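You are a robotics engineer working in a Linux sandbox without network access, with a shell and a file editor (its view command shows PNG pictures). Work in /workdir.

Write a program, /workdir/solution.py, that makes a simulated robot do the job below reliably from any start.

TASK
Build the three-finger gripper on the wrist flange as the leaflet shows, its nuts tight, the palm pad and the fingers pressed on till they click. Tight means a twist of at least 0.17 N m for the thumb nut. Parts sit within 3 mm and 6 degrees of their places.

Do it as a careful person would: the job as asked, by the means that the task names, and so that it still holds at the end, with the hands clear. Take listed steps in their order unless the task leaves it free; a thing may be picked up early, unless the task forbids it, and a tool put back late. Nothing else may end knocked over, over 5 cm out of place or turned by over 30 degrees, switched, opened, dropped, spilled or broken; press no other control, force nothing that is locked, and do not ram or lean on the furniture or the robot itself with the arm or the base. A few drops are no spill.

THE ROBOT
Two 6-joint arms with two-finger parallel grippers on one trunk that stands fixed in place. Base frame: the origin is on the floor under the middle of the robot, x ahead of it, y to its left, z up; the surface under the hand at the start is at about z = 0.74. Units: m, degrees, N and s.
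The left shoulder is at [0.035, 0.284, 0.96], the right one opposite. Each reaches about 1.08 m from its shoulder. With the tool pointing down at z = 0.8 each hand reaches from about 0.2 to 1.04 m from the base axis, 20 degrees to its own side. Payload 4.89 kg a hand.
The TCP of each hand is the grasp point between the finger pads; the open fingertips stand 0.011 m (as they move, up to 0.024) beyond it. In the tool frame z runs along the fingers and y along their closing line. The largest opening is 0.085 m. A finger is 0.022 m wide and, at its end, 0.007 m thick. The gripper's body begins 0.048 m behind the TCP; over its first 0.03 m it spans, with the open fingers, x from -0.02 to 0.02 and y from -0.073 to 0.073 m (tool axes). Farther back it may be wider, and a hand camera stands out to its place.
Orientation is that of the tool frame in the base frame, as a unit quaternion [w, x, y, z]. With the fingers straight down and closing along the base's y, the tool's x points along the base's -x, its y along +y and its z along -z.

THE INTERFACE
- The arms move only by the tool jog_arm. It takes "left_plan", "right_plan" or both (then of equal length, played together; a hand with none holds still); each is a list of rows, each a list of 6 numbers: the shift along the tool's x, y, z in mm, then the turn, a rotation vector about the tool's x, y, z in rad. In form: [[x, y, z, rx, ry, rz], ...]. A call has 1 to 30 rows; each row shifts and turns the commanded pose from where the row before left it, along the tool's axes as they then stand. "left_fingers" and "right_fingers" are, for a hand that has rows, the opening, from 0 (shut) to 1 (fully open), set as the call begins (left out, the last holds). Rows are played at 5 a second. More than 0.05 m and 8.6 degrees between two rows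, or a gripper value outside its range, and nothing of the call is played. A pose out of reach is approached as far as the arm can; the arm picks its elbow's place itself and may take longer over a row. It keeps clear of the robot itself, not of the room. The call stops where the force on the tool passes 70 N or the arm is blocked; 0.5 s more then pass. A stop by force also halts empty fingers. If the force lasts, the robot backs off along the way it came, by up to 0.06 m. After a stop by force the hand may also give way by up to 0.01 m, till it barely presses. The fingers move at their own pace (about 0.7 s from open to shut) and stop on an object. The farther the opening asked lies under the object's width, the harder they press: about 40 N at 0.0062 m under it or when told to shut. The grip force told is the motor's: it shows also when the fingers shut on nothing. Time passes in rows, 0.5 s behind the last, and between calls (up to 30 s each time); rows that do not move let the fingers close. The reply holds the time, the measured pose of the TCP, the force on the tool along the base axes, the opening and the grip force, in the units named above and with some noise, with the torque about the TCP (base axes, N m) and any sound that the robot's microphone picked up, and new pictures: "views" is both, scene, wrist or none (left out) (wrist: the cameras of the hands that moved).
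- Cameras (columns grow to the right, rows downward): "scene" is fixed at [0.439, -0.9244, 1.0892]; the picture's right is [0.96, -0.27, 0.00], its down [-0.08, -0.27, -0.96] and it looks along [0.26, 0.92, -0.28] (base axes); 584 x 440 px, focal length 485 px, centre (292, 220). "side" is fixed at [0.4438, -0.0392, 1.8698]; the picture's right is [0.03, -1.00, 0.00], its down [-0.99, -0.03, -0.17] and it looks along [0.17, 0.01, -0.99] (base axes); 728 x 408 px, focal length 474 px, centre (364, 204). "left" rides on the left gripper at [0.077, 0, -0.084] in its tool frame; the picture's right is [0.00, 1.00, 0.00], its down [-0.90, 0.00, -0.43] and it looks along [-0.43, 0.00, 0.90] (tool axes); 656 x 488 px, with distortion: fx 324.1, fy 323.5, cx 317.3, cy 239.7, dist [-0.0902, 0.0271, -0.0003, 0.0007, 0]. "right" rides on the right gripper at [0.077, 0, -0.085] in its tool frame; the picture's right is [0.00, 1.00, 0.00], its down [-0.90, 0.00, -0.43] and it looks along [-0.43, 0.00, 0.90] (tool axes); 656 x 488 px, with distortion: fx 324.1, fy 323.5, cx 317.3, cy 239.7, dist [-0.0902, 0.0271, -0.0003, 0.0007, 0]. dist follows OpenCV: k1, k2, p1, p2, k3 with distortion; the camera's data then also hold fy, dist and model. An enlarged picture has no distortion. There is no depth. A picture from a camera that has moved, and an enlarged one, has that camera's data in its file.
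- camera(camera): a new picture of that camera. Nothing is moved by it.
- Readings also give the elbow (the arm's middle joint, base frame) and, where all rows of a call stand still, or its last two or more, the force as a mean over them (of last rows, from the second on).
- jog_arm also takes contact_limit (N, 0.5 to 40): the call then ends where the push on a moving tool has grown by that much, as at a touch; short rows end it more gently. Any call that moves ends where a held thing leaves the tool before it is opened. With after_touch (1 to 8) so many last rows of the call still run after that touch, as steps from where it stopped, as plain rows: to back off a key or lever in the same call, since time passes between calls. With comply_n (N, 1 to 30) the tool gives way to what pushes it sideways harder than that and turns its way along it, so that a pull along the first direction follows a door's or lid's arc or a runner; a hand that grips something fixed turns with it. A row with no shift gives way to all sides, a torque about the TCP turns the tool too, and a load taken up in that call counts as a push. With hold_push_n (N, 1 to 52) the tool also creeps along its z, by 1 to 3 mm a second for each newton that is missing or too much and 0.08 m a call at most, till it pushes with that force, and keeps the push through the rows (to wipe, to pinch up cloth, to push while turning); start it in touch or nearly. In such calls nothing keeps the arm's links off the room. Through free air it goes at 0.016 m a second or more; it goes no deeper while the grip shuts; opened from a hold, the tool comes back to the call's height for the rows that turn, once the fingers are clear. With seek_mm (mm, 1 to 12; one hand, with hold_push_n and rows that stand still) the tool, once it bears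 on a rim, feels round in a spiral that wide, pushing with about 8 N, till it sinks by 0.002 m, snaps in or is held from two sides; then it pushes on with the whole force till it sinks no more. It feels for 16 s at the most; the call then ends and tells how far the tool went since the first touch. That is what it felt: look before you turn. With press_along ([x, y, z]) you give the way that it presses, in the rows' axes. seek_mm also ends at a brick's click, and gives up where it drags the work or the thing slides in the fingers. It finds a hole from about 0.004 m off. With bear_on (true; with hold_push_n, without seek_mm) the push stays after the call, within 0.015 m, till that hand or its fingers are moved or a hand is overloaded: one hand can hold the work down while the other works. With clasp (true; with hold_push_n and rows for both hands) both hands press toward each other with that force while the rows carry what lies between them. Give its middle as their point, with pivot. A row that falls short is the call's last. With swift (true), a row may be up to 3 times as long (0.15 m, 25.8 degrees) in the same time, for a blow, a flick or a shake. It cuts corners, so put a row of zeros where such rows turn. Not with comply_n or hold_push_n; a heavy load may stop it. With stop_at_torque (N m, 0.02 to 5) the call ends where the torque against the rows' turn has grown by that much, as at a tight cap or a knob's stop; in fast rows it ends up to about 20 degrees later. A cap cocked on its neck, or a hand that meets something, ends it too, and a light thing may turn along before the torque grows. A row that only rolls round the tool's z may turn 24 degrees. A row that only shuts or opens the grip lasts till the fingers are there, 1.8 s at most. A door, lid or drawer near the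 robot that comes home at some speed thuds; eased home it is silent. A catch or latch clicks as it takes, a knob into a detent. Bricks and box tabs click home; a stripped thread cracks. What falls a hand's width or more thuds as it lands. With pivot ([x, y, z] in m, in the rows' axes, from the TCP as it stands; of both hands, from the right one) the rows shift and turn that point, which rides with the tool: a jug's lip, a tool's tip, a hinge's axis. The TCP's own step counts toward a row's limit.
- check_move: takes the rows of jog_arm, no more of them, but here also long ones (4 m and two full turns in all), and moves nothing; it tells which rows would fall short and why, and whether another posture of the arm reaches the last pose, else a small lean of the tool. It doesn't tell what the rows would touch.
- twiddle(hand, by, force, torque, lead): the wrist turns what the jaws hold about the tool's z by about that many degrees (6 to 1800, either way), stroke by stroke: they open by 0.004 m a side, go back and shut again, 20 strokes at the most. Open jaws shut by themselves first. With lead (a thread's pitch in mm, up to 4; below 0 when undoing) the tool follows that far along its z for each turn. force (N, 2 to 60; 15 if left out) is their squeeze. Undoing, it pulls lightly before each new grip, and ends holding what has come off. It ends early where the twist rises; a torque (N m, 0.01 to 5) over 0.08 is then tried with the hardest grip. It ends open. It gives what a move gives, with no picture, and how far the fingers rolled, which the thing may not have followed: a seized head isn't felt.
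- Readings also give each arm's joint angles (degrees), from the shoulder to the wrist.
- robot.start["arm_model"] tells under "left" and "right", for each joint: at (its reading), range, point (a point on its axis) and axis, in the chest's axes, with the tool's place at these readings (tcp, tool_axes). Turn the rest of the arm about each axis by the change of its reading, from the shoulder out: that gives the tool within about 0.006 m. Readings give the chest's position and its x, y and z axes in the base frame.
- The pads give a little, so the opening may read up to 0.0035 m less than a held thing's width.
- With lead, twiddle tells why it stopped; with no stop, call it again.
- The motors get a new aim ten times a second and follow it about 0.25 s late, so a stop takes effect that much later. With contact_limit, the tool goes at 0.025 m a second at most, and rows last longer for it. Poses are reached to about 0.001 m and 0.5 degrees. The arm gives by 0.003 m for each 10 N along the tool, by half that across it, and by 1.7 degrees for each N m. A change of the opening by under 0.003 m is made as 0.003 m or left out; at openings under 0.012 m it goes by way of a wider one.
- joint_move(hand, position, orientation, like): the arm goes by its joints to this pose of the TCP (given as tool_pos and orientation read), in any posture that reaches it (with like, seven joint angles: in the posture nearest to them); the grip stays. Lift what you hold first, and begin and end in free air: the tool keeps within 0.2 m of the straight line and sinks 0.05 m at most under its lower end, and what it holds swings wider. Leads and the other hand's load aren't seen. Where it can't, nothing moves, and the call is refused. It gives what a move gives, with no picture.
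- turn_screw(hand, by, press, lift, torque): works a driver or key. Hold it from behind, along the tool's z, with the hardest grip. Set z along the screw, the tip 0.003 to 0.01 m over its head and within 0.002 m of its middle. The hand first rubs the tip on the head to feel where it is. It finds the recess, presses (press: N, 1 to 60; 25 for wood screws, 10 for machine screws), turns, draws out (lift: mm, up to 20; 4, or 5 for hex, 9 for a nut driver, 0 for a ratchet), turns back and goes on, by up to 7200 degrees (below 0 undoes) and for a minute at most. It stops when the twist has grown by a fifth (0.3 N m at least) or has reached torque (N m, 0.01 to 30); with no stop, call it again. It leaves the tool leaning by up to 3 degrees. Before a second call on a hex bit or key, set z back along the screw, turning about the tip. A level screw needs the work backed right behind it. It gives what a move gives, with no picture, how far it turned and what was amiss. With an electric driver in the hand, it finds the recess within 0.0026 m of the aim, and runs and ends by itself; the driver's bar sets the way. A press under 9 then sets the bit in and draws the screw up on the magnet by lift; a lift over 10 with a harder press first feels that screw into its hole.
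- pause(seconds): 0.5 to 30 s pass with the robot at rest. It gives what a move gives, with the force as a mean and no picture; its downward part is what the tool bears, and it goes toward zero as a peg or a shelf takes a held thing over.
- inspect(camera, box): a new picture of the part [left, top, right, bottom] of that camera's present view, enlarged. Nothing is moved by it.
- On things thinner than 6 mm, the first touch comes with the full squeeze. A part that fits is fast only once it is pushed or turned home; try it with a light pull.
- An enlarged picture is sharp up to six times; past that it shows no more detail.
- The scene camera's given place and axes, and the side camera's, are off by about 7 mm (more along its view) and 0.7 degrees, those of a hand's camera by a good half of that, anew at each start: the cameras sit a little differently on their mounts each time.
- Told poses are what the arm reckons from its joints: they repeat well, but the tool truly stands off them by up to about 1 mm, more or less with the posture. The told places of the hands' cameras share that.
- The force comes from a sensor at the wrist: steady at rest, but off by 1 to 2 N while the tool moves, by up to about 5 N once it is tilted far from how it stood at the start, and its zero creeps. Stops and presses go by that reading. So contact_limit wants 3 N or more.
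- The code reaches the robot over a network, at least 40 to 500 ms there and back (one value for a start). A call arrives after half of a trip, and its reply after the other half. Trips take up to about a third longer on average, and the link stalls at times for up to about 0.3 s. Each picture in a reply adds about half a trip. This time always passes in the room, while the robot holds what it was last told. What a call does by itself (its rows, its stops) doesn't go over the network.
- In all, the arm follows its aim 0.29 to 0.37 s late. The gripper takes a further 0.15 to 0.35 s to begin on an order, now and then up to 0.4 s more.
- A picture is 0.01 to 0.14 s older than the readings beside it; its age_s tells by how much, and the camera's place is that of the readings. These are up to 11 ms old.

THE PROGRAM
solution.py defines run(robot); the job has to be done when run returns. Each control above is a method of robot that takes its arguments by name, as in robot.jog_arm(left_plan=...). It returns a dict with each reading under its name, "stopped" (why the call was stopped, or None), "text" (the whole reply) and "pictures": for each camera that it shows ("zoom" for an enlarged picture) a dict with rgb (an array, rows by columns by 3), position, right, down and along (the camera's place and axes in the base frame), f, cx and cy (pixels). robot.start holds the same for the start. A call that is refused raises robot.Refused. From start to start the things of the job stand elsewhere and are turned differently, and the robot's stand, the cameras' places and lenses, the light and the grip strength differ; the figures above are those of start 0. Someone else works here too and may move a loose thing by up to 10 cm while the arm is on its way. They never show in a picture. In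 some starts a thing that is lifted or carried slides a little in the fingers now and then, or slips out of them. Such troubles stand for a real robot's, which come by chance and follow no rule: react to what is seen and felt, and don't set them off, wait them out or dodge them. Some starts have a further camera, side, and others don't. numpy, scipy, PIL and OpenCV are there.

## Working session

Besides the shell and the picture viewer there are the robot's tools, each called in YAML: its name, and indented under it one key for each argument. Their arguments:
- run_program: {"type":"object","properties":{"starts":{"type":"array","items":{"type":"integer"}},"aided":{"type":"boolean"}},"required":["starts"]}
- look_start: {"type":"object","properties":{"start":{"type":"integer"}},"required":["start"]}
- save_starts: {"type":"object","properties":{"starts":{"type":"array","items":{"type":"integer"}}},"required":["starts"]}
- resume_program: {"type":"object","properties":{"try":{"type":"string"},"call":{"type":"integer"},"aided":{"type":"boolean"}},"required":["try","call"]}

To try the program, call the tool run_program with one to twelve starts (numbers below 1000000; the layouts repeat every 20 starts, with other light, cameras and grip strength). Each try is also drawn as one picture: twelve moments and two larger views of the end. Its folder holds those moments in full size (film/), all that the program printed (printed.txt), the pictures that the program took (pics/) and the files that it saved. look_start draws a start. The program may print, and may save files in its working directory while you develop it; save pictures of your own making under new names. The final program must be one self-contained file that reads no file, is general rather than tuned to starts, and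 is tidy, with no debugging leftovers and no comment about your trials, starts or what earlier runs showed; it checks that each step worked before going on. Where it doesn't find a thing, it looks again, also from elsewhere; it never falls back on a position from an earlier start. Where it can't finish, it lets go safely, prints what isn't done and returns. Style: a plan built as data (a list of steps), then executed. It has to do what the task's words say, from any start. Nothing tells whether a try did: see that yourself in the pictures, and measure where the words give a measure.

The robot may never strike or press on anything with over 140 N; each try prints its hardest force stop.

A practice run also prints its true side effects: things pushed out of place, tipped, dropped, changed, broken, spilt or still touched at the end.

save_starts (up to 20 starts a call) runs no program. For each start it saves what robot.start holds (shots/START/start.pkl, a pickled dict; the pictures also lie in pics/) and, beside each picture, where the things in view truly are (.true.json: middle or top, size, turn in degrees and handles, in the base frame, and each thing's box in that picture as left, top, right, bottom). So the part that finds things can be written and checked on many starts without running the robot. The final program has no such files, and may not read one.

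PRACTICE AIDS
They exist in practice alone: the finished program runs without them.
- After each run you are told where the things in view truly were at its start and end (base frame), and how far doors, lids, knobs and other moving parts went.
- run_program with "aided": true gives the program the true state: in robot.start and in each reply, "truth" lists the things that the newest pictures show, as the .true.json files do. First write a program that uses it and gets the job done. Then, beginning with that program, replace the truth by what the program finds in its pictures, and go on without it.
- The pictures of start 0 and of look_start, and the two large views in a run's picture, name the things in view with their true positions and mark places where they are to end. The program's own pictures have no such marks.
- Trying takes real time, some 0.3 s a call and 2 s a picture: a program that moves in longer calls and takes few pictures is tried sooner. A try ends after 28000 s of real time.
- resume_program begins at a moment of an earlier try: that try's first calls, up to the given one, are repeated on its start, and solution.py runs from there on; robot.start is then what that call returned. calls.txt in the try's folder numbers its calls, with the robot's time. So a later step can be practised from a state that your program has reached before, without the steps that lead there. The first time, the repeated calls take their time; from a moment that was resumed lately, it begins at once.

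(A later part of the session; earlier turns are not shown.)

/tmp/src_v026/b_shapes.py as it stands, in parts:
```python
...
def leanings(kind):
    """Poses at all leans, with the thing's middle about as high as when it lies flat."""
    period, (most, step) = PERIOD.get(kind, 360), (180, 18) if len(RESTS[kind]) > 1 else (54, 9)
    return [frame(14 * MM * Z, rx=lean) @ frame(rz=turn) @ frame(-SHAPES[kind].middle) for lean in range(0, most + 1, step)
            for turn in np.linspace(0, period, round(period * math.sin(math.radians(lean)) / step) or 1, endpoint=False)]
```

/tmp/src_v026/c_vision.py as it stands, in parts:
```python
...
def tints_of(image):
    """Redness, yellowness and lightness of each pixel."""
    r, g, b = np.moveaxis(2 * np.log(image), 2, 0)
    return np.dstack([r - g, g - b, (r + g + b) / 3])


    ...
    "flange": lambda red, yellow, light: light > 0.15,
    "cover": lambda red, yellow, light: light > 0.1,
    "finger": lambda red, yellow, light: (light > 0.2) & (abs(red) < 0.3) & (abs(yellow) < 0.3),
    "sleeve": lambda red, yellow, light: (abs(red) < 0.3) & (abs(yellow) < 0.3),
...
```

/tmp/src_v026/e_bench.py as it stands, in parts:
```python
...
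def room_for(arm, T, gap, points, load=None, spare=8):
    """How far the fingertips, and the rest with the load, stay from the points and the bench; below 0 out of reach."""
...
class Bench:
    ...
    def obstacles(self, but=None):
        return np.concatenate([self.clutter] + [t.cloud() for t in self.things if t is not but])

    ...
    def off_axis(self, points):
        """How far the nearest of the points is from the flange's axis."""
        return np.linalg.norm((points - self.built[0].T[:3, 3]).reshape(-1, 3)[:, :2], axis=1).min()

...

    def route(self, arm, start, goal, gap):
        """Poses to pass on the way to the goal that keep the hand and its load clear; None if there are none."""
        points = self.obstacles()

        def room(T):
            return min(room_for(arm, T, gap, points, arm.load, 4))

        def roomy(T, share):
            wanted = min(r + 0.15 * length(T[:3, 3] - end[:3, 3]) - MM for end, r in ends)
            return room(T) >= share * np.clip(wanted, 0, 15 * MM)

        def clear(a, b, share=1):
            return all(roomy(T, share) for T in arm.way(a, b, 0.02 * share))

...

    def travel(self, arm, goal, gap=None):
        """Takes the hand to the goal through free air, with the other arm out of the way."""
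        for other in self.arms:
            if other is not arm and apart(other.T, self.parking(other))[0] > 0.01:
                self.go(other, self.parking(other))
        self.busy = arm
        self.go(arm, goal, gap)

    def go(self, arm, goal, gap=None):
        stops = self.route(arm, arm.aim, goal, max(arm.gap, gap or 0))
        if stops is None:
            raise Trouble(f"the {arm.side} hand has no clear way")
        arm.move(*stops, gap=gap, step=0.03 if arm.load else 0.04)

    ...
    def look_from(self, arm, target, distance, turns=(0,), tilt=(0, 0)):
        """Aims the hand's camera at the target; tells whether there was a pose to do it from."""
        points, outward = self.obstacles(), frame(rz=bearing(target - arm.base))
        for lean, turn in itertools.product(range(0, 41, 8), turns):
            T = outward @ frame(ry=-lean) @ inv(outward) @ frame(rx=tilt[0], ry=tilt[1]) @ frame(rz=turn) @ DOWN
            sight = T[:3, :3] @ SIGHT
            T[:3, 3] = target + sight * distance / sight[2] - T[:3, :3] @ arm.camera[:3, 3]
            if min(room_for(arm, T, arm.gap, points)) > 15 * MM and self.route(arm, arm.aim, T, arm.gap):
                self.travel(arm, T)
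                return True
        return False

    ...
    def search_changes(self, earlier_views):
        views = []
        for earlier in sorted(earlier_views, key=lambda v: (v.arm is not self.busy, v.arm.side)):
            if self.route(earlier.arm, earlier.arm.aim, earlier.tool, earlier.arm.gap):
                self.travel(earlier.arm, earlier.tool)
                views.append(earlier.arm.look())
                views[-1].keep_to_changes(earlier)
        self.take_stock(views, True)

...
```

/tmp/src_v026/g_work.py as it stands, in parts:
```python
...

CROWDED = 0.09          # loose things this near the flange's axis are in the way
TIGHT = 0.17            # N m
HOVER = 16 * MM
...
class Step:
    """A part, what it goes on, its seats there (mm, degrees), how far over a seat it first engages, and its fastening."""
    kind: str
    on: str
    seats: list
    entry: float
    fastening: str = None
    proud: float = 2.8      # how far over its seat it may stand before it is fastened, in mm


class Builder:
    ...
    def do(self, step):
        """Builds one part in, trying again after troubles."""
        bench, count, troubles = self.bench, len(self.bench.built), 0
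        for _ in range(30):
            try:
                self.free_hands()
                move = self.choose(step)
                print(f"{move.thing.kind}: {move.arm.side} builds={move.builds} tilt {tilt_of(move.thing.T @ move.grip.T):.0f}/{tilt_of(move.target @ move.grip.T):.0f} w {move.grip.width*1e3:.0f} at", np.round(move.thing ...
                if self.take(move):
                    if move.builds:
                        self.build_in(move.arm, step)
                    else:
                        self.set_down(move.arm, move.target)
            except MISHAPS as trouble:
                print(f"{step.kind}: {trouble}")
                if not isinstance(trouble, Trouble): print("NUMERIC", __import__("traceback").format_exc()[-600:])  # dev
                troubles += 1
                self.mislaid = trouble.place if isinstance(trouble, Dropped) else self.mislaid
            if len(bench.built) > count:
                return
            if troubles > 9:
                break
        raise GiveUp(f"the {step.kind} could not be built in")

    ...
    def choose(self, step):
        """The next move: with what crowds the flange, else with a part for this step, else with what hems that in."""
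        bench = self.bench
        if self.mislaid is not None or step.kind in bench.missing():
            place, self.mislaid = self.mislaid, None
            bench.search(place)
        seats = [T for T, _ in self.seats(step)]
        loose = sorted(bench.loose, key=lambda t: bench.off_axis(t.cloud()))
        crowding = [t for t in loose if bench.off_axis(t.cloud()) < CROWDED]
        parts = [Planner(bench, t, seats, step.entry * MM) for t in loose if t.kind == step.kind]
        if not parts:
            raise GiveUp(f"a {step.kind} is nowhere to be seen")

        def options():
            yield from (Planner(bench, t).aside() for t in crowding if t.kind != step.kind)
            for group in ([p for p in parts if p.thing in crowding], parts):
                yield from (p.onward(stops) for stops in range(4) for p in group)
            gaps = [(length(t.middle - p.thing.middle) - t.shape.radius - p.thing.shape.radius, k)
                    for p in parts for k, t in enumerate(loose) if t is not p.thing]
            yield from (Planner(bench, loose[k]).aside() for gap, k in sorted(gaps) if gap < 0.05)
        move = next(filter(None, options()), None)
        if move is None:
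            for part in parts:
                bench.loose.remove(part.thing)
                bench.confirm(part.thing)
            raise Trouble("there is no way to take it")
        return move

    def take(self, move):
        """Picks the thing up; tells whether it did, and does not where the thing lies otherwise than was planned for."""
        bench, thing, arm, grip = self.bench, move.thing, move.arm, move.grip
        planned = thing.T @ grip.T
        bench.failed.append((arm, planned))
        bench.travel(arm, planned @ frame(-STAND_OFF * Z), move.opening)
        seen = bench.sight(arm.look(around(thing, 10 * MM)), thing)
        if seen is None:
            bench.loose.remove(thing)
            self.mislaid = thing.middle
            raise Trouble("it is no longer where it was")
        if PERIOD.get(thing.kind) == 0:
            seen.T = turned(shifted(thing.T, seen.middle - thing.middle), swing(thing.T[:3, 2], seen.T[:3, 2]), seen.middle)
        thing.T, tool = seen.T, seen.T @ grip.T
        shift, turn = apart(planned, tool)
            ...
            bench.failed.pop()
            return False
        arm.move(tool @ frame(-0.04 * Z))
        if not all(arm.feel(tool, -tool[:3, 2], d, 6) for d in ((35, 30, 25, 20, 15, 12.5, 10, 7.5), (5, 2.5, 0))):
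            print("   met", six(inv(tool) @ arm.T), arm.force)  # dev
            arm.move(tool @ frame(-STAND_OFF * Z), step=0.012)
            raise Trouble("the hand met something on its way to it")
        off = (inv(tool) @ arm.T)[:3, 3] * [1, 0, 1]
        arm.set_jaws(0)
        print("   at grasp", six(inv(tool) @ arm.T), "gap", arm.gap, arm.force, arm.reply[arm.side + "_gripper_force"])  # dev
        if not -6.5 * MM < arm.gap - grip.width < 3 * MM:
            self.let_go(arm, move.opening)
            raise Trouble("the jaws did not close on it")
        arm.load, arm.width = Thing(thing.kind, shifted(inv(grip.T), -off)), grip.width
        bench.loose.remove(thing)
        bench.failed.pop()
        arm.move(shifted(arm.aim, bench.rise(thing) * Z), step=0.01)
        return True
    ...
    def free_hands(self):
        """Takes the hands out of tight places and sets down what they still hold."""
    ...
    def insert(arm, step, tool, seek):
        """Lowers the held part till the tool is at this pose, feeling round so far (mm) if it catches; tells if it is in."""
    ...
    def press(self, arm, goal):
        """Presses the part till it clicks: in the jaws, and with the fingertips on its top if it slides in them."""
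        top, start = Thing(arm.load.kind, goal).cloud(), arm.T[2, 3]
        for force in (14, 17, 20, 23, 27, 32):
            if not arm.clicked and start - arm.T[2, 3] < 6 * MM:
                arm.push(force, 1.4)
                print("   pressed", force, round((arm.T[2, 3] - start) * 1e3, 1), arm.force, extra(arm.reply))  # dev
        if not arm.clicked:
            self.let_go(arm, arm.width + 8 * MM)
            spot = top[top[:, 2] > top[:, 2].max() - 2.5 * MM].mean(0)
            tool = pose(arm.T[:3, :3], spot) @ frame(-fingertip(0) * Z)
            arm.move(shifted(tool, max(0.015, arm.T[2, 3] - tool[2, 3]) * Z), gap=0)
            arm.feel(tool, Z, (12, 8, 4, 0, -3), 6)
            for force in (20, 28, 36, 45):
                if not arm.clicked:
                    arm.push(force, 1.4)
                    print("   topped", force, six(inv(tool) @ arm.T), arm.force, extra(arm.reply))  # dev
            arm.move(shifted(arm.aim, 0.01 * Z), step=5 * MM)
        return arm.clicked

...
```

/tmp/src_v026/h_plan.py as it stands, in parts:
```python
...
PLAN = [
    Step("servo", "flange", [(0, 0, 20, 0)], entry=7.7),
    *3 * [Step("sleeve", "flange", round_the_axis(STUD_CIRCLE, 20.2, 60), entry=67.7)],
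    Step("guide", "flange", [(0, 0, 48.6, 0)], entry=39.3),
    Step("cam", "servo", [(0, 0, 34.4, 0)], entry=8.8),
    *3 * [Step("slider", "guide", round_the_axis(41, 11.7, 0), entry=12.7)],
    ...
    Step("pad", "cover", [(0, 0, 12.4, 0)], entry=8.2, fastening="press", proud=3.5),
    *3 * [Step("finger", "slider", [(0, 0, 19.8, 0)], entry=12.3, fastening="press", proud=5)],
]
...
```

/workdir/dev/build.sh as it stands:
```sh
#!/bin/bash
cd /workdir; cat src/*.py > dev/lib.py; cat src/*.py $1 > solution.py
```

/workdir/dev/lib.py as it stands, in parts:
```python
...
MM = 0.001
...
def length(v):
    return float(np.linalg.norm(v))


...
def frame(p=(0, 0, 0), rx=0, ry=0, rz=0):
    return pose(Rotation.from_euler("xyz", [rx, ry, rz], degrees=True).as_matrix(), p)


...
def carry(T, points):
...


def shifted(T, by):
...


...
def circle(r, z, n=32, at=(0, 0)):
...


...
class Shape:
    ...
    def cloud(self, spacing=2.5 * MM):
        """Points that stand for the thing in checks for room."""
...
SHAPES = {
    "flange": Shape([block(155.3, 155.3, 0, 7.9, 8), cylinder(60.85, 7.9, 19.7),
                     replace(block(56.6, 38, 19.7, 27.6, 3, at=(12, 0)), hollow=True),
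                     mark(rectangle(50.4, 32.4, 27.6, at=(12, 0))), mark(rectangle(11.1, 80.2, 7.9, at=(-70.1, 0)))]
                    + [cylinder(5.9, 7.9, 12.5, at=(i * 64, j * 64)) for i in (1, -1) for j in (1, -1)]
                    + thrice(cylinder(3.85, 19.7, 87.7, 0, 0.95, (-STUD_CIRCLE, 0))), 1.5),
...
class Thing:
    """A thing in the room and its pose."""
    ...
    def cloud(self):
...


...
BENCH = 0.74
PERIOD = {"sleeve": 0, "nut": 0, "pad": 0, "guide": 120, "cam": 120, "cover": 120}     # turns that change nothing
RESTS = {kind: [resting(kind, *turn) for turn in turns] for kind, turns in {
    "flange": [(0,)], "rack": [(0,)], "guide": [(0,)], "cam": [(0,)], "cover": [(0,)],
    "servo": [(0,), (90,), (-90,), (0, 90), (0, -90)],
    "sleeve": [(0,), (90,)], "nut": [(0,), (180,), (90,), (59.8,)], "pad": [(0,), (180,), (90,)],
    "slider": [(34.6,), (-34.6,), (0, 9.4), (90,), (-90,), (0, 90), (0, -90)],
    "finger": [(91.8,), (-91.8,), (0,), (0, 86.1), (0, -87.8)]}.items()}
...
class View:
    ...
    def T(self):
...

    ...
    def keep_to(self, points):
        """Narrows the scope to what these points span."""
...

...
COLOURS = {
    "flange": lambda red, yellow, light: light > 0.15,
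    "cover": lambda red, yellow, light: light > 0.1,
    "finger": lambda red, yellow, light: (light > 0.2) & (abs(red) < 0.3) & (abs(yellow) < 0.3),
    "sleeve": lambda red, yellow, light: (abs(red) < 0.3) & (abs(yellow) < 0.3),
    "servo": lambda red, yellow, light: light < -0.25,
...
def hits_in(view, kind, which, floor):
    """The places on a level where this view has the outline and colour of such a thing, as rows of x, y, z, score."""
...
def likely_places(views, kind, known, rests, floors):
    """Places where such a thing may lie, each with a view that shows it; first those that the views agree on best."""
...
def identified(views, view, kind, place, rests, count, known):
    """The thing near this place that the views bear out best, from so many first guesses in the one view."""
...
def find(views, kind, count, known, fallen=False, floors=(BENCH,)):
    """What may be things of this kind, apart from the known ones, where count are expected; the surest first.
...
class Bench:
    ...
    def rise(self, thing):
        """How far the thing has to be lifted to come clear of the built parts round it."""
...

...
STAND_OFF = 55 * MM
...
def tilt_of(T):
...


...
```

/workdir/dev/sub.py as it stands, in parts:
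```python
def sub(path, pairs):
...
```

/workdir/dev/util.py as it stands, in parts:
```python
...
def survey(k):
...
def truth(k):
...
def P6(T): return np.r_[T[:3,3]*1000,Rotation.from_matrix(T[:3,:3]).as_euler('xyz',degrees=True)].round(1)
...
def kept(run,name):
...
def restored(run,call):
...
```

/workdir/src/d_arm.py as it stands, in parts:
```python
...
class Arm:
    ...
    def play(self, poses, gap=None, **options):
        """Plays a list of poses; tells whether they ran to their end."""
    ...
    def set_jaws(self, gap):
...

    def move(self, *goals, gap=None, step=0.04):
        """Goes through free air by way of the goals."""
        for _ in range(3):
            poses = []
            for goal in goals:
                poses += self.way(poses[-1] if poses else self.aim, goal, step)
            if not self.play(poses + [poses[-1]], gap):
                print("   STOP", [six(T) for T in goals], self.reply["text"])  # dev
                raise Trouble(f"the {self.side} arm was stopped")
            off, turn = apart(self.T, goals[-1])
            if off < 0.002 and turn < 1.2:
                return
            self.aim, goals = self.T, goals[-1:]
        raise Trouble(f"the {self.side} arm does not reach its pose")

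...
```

```bash
cd /workdir && cat > /tmp/e.py <<'E'
import sys; sys.path.insert(0,'dev')
from sub import sub
sub('src/d_arm.py',[("def move(self, *goals, gap=None, step=0.04):","def move(self, *goals, step=0.03):"),
("if not self.play(poses + [poses[-1]], gap):","if not self.play(poses + [poses[-1]]):")])
sub('src/e_bench.py',[
('''    def route(self, arm, start, goal, gap):''','''    def route(self, arm, goal):'''),
('''        points = self.obstacles()

        def room(T):
            return min(room_for(arm, T, gap, points, arm.load, 4))''','''        start, points = arm.aim, self.obstacles()

        def room(T):
            return min(room_for(arm, T, arm.gap, points, arm.load, 4))'''),
("def travel(self, arm, goal, gap=None):","def travel(self, arm, goal):"),
("        self.go(arm, goal, gap)\n","        self.go(arm, goal)\n"),
('''    def go(self, arm, goal, gap=None):
        stops = self.route(arm, arm.aim, goal, max(arm.gap, gap or 0))''','''    def go(self, arm, goal):
        stops = self.route(arm, goal)'''),
("        arm.move(*stops, gap=gap, step=0.03 if arm.load else 0.04)","        arm.move(*stops)"),
("self.route(arm, arm.aim, T, arm.gap)","self.route(arm, T)"),
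("self.route(earlier.arm, earlier.arm.aim, earlier.tool, earlier.arm.gap)","self.route(earlier.arm, earlier.tool)"),
])
sub('src/g_work.py',[
("CROWDED = 0.09          # loose things this near the flange's axis are in the way\n",""),
('''before it is fastened, in mm
''','''before it is fastened, in mm
    berth: float = 90       # loose things this near the flange's axis, in mm, would be in the way or be shut in
'''),
("bench.off_axis(t.cloud()) < CROWDED]","bench.off_axis(t.cloud()) < step.berth * MM]"),
("        bench.travel(arm, planned @ frame(-STAND_OFF * Z), move.opening)\n","        arm.set_jaws(move.opening)\n        bench.travel(arm, planned @ frame(-STAND_OFF * Z))\n"),
("            arm.move(shifted(tool, max(0.015, arm.T[2, 3] - tool[2, 3]) * Z), gap=0)","            arm.set_jaws(0)\n            arm.move(shifted(tool, max(0.015, arm.T[2, 3] - tool[2, 3]) * Z))"),
('''        bench, count, troubles = self.bench, len(self.bench.built), 0
''','''        bench, count, troubles, reviews = self.bench, len(self.bench.built), 0, 0
'''),
('''                self.free_hands()
                move = self.choose(step)
''','''                self.free_hands()
                if troubles // 4 > reviews:     # things may no longer lie as they are believed to
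                    reviews += 1
                    bench.search_changes(bench.first_views)
                move = self.choose(step)
'''),
])
sub('src/h_plan.py',[('fastening="press", proud=5)]','fastening="press", proud=5, berth=125)]')])
E
python /tmp/e.py; dev/build.sh dev/harness.py; export NOBUILD=1; python - <<'E'
import sys; sys.path.insert(0,'dev')
from util import *
B=restored('027_start57',529); m=B.choose(PLAN[-1]); print(m.thing.middle,m.builds,P6(m.target))
B.bench.loose.remove(m.thing); B.bench.loose.append(Thing('finger',m.target))
for i in range(3):
    m=B.choose(PLAN[-1]); print(m.thing.middle,m.builds,P6(m.target))
    B.bench.loose.remove(m.thing); (B.bench.built if m.builds else B.bench.loose).append(Thing('finger',m.target))
V,(fx,bu,lo)=kept('027_start51','s067_cover')
for v in V: v.keep_to(carry(bu[0].T, np.r_[circle(130, 0), circle(100, 110)] * MM))
known=fx+bu+lo
lib.COLOURS['cover']=lambda red, yellow, light: (abs(red) < 0.3) & (abs(yellow) < 0.3)
def leanings(kind):
    period, (most, step) = PERIOD.get(kind, 360), (180, 18) if len(RESTS[kind]) > 1 else (81, 9)
    return [frame(14 * MM * Z, rx=lean) @ frame(rz=turn) @ frame(-SHAPES[kind].middle) for lean in range(0, most + 1, step)
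            for turn in np.linspace(0, period, round(period * math.sin(math.radians(lean)) / step) or 1, endpoint=False)]
lib.leanings=leanings
t=time.time()
pl=likely_places(V,'cover',known,[0],BENCH + np.arange(0, 0.09, 0.014)); print([(p.round(3).tolist(),V.index(v)) for p,v in pl[:10]])
F=find(V,'cover',1,known,True,BENCH + np.arange(0, 0.09, 0.014)); print([(P6(t.T),t.score) for t in F],time.time()-t)
E
```

```text
[0.6  0.07 0.75] False [565.1 190.  740.    0.    0.  180. ]
[0.86 0.05 0.75] False [645.2 240.1 751.4 -91.8   0.  -90. ]
[0.57 0.19 0.78] True [705.6  74.5 820.4  -0.1   0.  119. ]
   searching {'finger': 1} search_flange None cpu 2Traceback (most recent call last):
  File "/workdir/dev/lib.py", line 926, in ask
    return getattr(self.robot, control)(**arguments)
           ~~~~~~~^^^^^^^^^^^^^^^^^^^^^
AttributeError: 'FA' object has no attribute 'jog_arm'

During handling of the above exception, another exception occurred:

Traceback (most recent call last):
  File "<stdin>", line 6, in <module>
  File "/workdir/dev/lib.py", line 1630, in choose
    bench.search(place)
    ~~~~~~~~~~~~^^^^^^^
  File "/workdir/dev/lib.py", line 1303, in search
    stage()
    ~~~~~^^
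  File "/workdir/dev/lib.py", line 1318, in search_flange
    if self.look_from(arm, flange.middle, distance, (turn, turn / 2), tilt):
       ~~~~~~~~~~~~~~^^^^^^^^^^^^^^^^^^^^^^^^^^^^^^^^^^^^^^^^^^^^^^^^^^^^^^
  File "/workdir/dev/lib.py", line 1179, in look_from
    self.travel(arm, T)
    ~~~~~~~~~~~^^^^^^^^
  File "/workdir/dev/lib.py", line 1148, in travel
    self.go(arm, goal)
    ~~~~~~~^^^^^^^^^^^
  File "/workdir/dev/lib.py", line 1154, in go
    arm.move(*stops)
    ~~~~~~~~^^^^^^^^
  File "/workdir/dev/lib.py", line 961, in move
    if not self.play(poses + [poses[-1]]):
           ~~~~~~~~~^^^^^^^^^^^^^^^^^^^^^
  File "/workdir/dev/lib.py", line 937, in play
    stopped = self.read(self.ask("jog_arm", **{self.side + "_plan": rows}, **options))["stopped"]
                        ~~~~~~~~^^^^^^^^^^^^^^^^^^^^^^^^^^^^^^^^^^^^^^^^^^^^^^^^^^^^^
  File "/workdir/dev/lib.py", line 927, in ask
    except self.robot.Refused as refusal:
           ^^^^^^^^^^^^^^^^^^
AttributeError: 'FA' object has no attribute 'Refused'
```

```bash
cd /workdir && export NOBUILD=1; cat > /tmp/cv.py <<'E'
import sys; sys.path.insert(0,'dev')
from util import *
V,(fx,bu,lo)=kept('027_start51','s067_cover')
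for v in V: v.keep_to(carry(bu[0].T, np.r_[circle(130, 0), circle(100, 110)] * MM))
known=fx+bu+lo
lib.COLOURS['cover']=lambda red, yellow, light: (abs(red) < 0.3) & (abs(yellow) < 0.3)
def leanings(kind):
    period, (most, step) = PERIOD.get(kind, 360), (180, 18) if len(RESTS[kind]) > 1 else (81, 9)
    return [frame(14 * MM * Z, rx=lean) @ frame(rz=turn) @ frame(-SHAPES[kind].middle) for lean in range(0, most + 1, step)
            for turn in np.linspace(0, period, round(period * math.sin(math.radians(lean)) / step) or 1, endpoint=False)]
lib.leanings=leanings
t=time.time()
pl=likely_places(V,'cover',known,[0],BENCH + np.arange(0, 0.09, 0.014)); print([(p.round(3).tolist(),V.index(v)) for p,v in pl[:10]])
F=find(V,'cover',1,known,True,BENCH + np.arange(0, 0.09, 0.014)); print([(P6(t.T),t.score) for t in F],time.time()-t)
t=time.time()
for v in V:
  x=identified(V,v,'cover',np.array([.695,-.105,.78]),leanings('cover'),14,known); print(P6(x.T),x.middle,x.score,x.shown,time.time()-t)
for v in V: print([np.round(h,3).tolist() for h in sorted(hits_in(v,'cover',0,0.78),key=lambda h:-h[3])[:3]])
E
python /tmp/cv.py
```

```text
[([0.66, -0.043, 0.796], 0), ([0.659, -0.077, 0.824], 0), ([0.648, -0.018, 0.824], 2), ([0.673, -0.101, 0.74], 1), ([0.588, -0.063, 0.824], 0), ([0.607, -0.112, 0.81], 1)]
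[(array([ 689. , -101.2,  788. ,   30. ,  -44.6,  113. ]), np.float64(0.6705142937644888))] 54.32036328315735
[ 689.1 -101.2  787.7   29.9  -44.4  113.1] [ 0.7  -0.1   0.79] 0.6728840876817979 1194.0 11.05337643623352
[ 689.1 -101.2  787.7   29.9  -44.4  113.1] [ 0.7  -0.1   0.79] 0.6728703479923024 1194.0 21.06857180595398
[ 689.1 -101.2  787.7   29.9  -44.4  113.1] [ 0.7  -0.1   0.79] 0.6728996117898307 1194.0 31.171592950820923
[[0.661, -0.042, 0.78, 0.21], [0.574, -0.047, 0.78, 0.153]]
[[0.589, -0.101, 0.78, 0.165]]
[[0.657, -0.03, 0.78, 0.225], [0.598, -0.027, 0.78, 0.168], [0.671, -0.08, 0.78, 0.154]]
```

```bash
cd /workdir && cat > /tmp/e.py <<'E'
import sys; sys.path.insert(0,'dev')
from sub import sub
sub('src/c_vision.py',[('''    "cover": lambda red, yellow, light: light > 0.1,
''','''    "cover": lambda red, yellow, light: (abs(red) < 0.3) & (abs(yellow) < 0.3),
''')])
sub('src/b_shapes.py',[("else (54, 9)","else (72, 9)")])
E
python /tmp/e.py; dev/build.sh dev/harness.py; export NOBUILD=1; ls runs/012*/cal.pkl | wc -l; cat > /tmp/cv2t.py <<'E'
import sys; sys.path.insert(0,'dev')
from util import *
import builtins
new=lib.COLOURS['cover']; old=lambda red, yellow, light: light > 0.1
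for k in map(int,sys.argv[1:]):
    A,V=survey(k); tr=[t for t in truth(k) if t['name']=='cover plate'][0]['centre']
    for a in A.values():
        tints=np.concatenate([tints_of(v.image[::8, ::8]).reshape(-1, 3) for v in V if v.arm is a]); a.grey=np.median(tints[tints[:, 2] > math.log(60), :2], 0)
    V=V[:12] if len(V)>14 else V
    fl=find(V,'flange',1,[])[:1]
    out=[]
    for f in (old,new):
        lib.COLOURS['cover']=f; t=time.time()
        out.append([(round(length(x.middle-tr)*1e3),round(float(x.score),2)) for x in find(V,'cover',1,fl)[:3]]+[round(time.time()-t,1)])
    print(k,len(V),out,flush=True)
E
python /tmp/cv2t.py 0 1 2 3 4 5 6 7 8 9 > /tmp/o1 2>&1 & python /tmp/cv2t.py 10 11 12 13 14 15 16 17 18 19 > /tmp/o2 2>&1; wait; cat /tmp/o1 /tmp/o2 | tail -30
python - <<'E'
import sys; sys.path.insert(0,'dev')
from util import *
import re
ck=max(int(re.findall(r'ck(\d+)',f)[0]) for f in glob.glob('runs/027_start51/ck*'))
B=restored('027_start51',ck); b=B.bench
c=[t for t in b.loose if t.kind=='cover'][0]; c.T=frame(np.array([689.1,-101.2,787.7])*MM,29.9,-44.4,113.1)
m=B.choose(PLAN[9]); print(m.thing.kind,m.builds,tilt_of(c.T@m.grip.T),tilt_of(m.target@m.grip.T),b.rise(c))
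E
```

```text
3
0 12 [[(9, 0.8), 5.0], [(9, 0.8), 4.8]]
1 12 [[(4, 0.77), 4.9], [(4, 0.77), 4.7]]
2 12 [[(4, 0.67), 5.1], [(4, 0.67), 4.4]]
3 12 [[(9, 0.66), 5.9], [(9, 0.66), 5.4]]
4 12 [[(5, 0.83), 5.3], [(5, 0.83), (732, 0.33), 4.8]]
5 12 [[(3, 0.79), 5.1], [(3, 0.79), 5.0]]
6 12 [[(6, 0.85), 4.6], [(6, 0.85), 4.4]]
7 12 [[(5, 0.75), 5.4], [(5, 0.75), 4.9]]
8 12 [[(8, 0.79), 5.1], [(8, 0.79), 4.6]]
9 12 [[(5, 0.6), 5.6], [(5, 0.6), 4.7]]
10 12 [[(195, 0.38), 5.6], [(195, 0.38), 4.8]]
11 12 [[5.8], [4.1]]
12 12 [[(12, 0.84), 4.8], [(12, 0.84), 4.9]]
13 12 [[(5, 0.77), 5.8], [(5, 0.77), 4.6]]
14 12 [[(3, 0.8), 4.9], [(3, 0.8), (694, 0.3), 4.5]]
15 12 [[(4, 0.52), 5.1], [(4, 0.52), 5.0]]
16 12 [[(3, 0.6), 4.4], [(3, 0.6), 4.6]]
17 12 [[(5, 0.7), 5.3], [(5, 0.7), 5.2]]
18 12 [[(4, 0.8), 5.1], [(4, 0.8), 4.9]]
19 12 [[(4, 0.53), 5.6], [(4, 0.53), 5.0]]
cover False 36.75662797469052 14.99999999999997 0.10523617271816255
```

```bash
cd /workdir && cp -r src /tmp/src_v029 && dev/build.sh dev/harness.py
```

```text
(no output)
```

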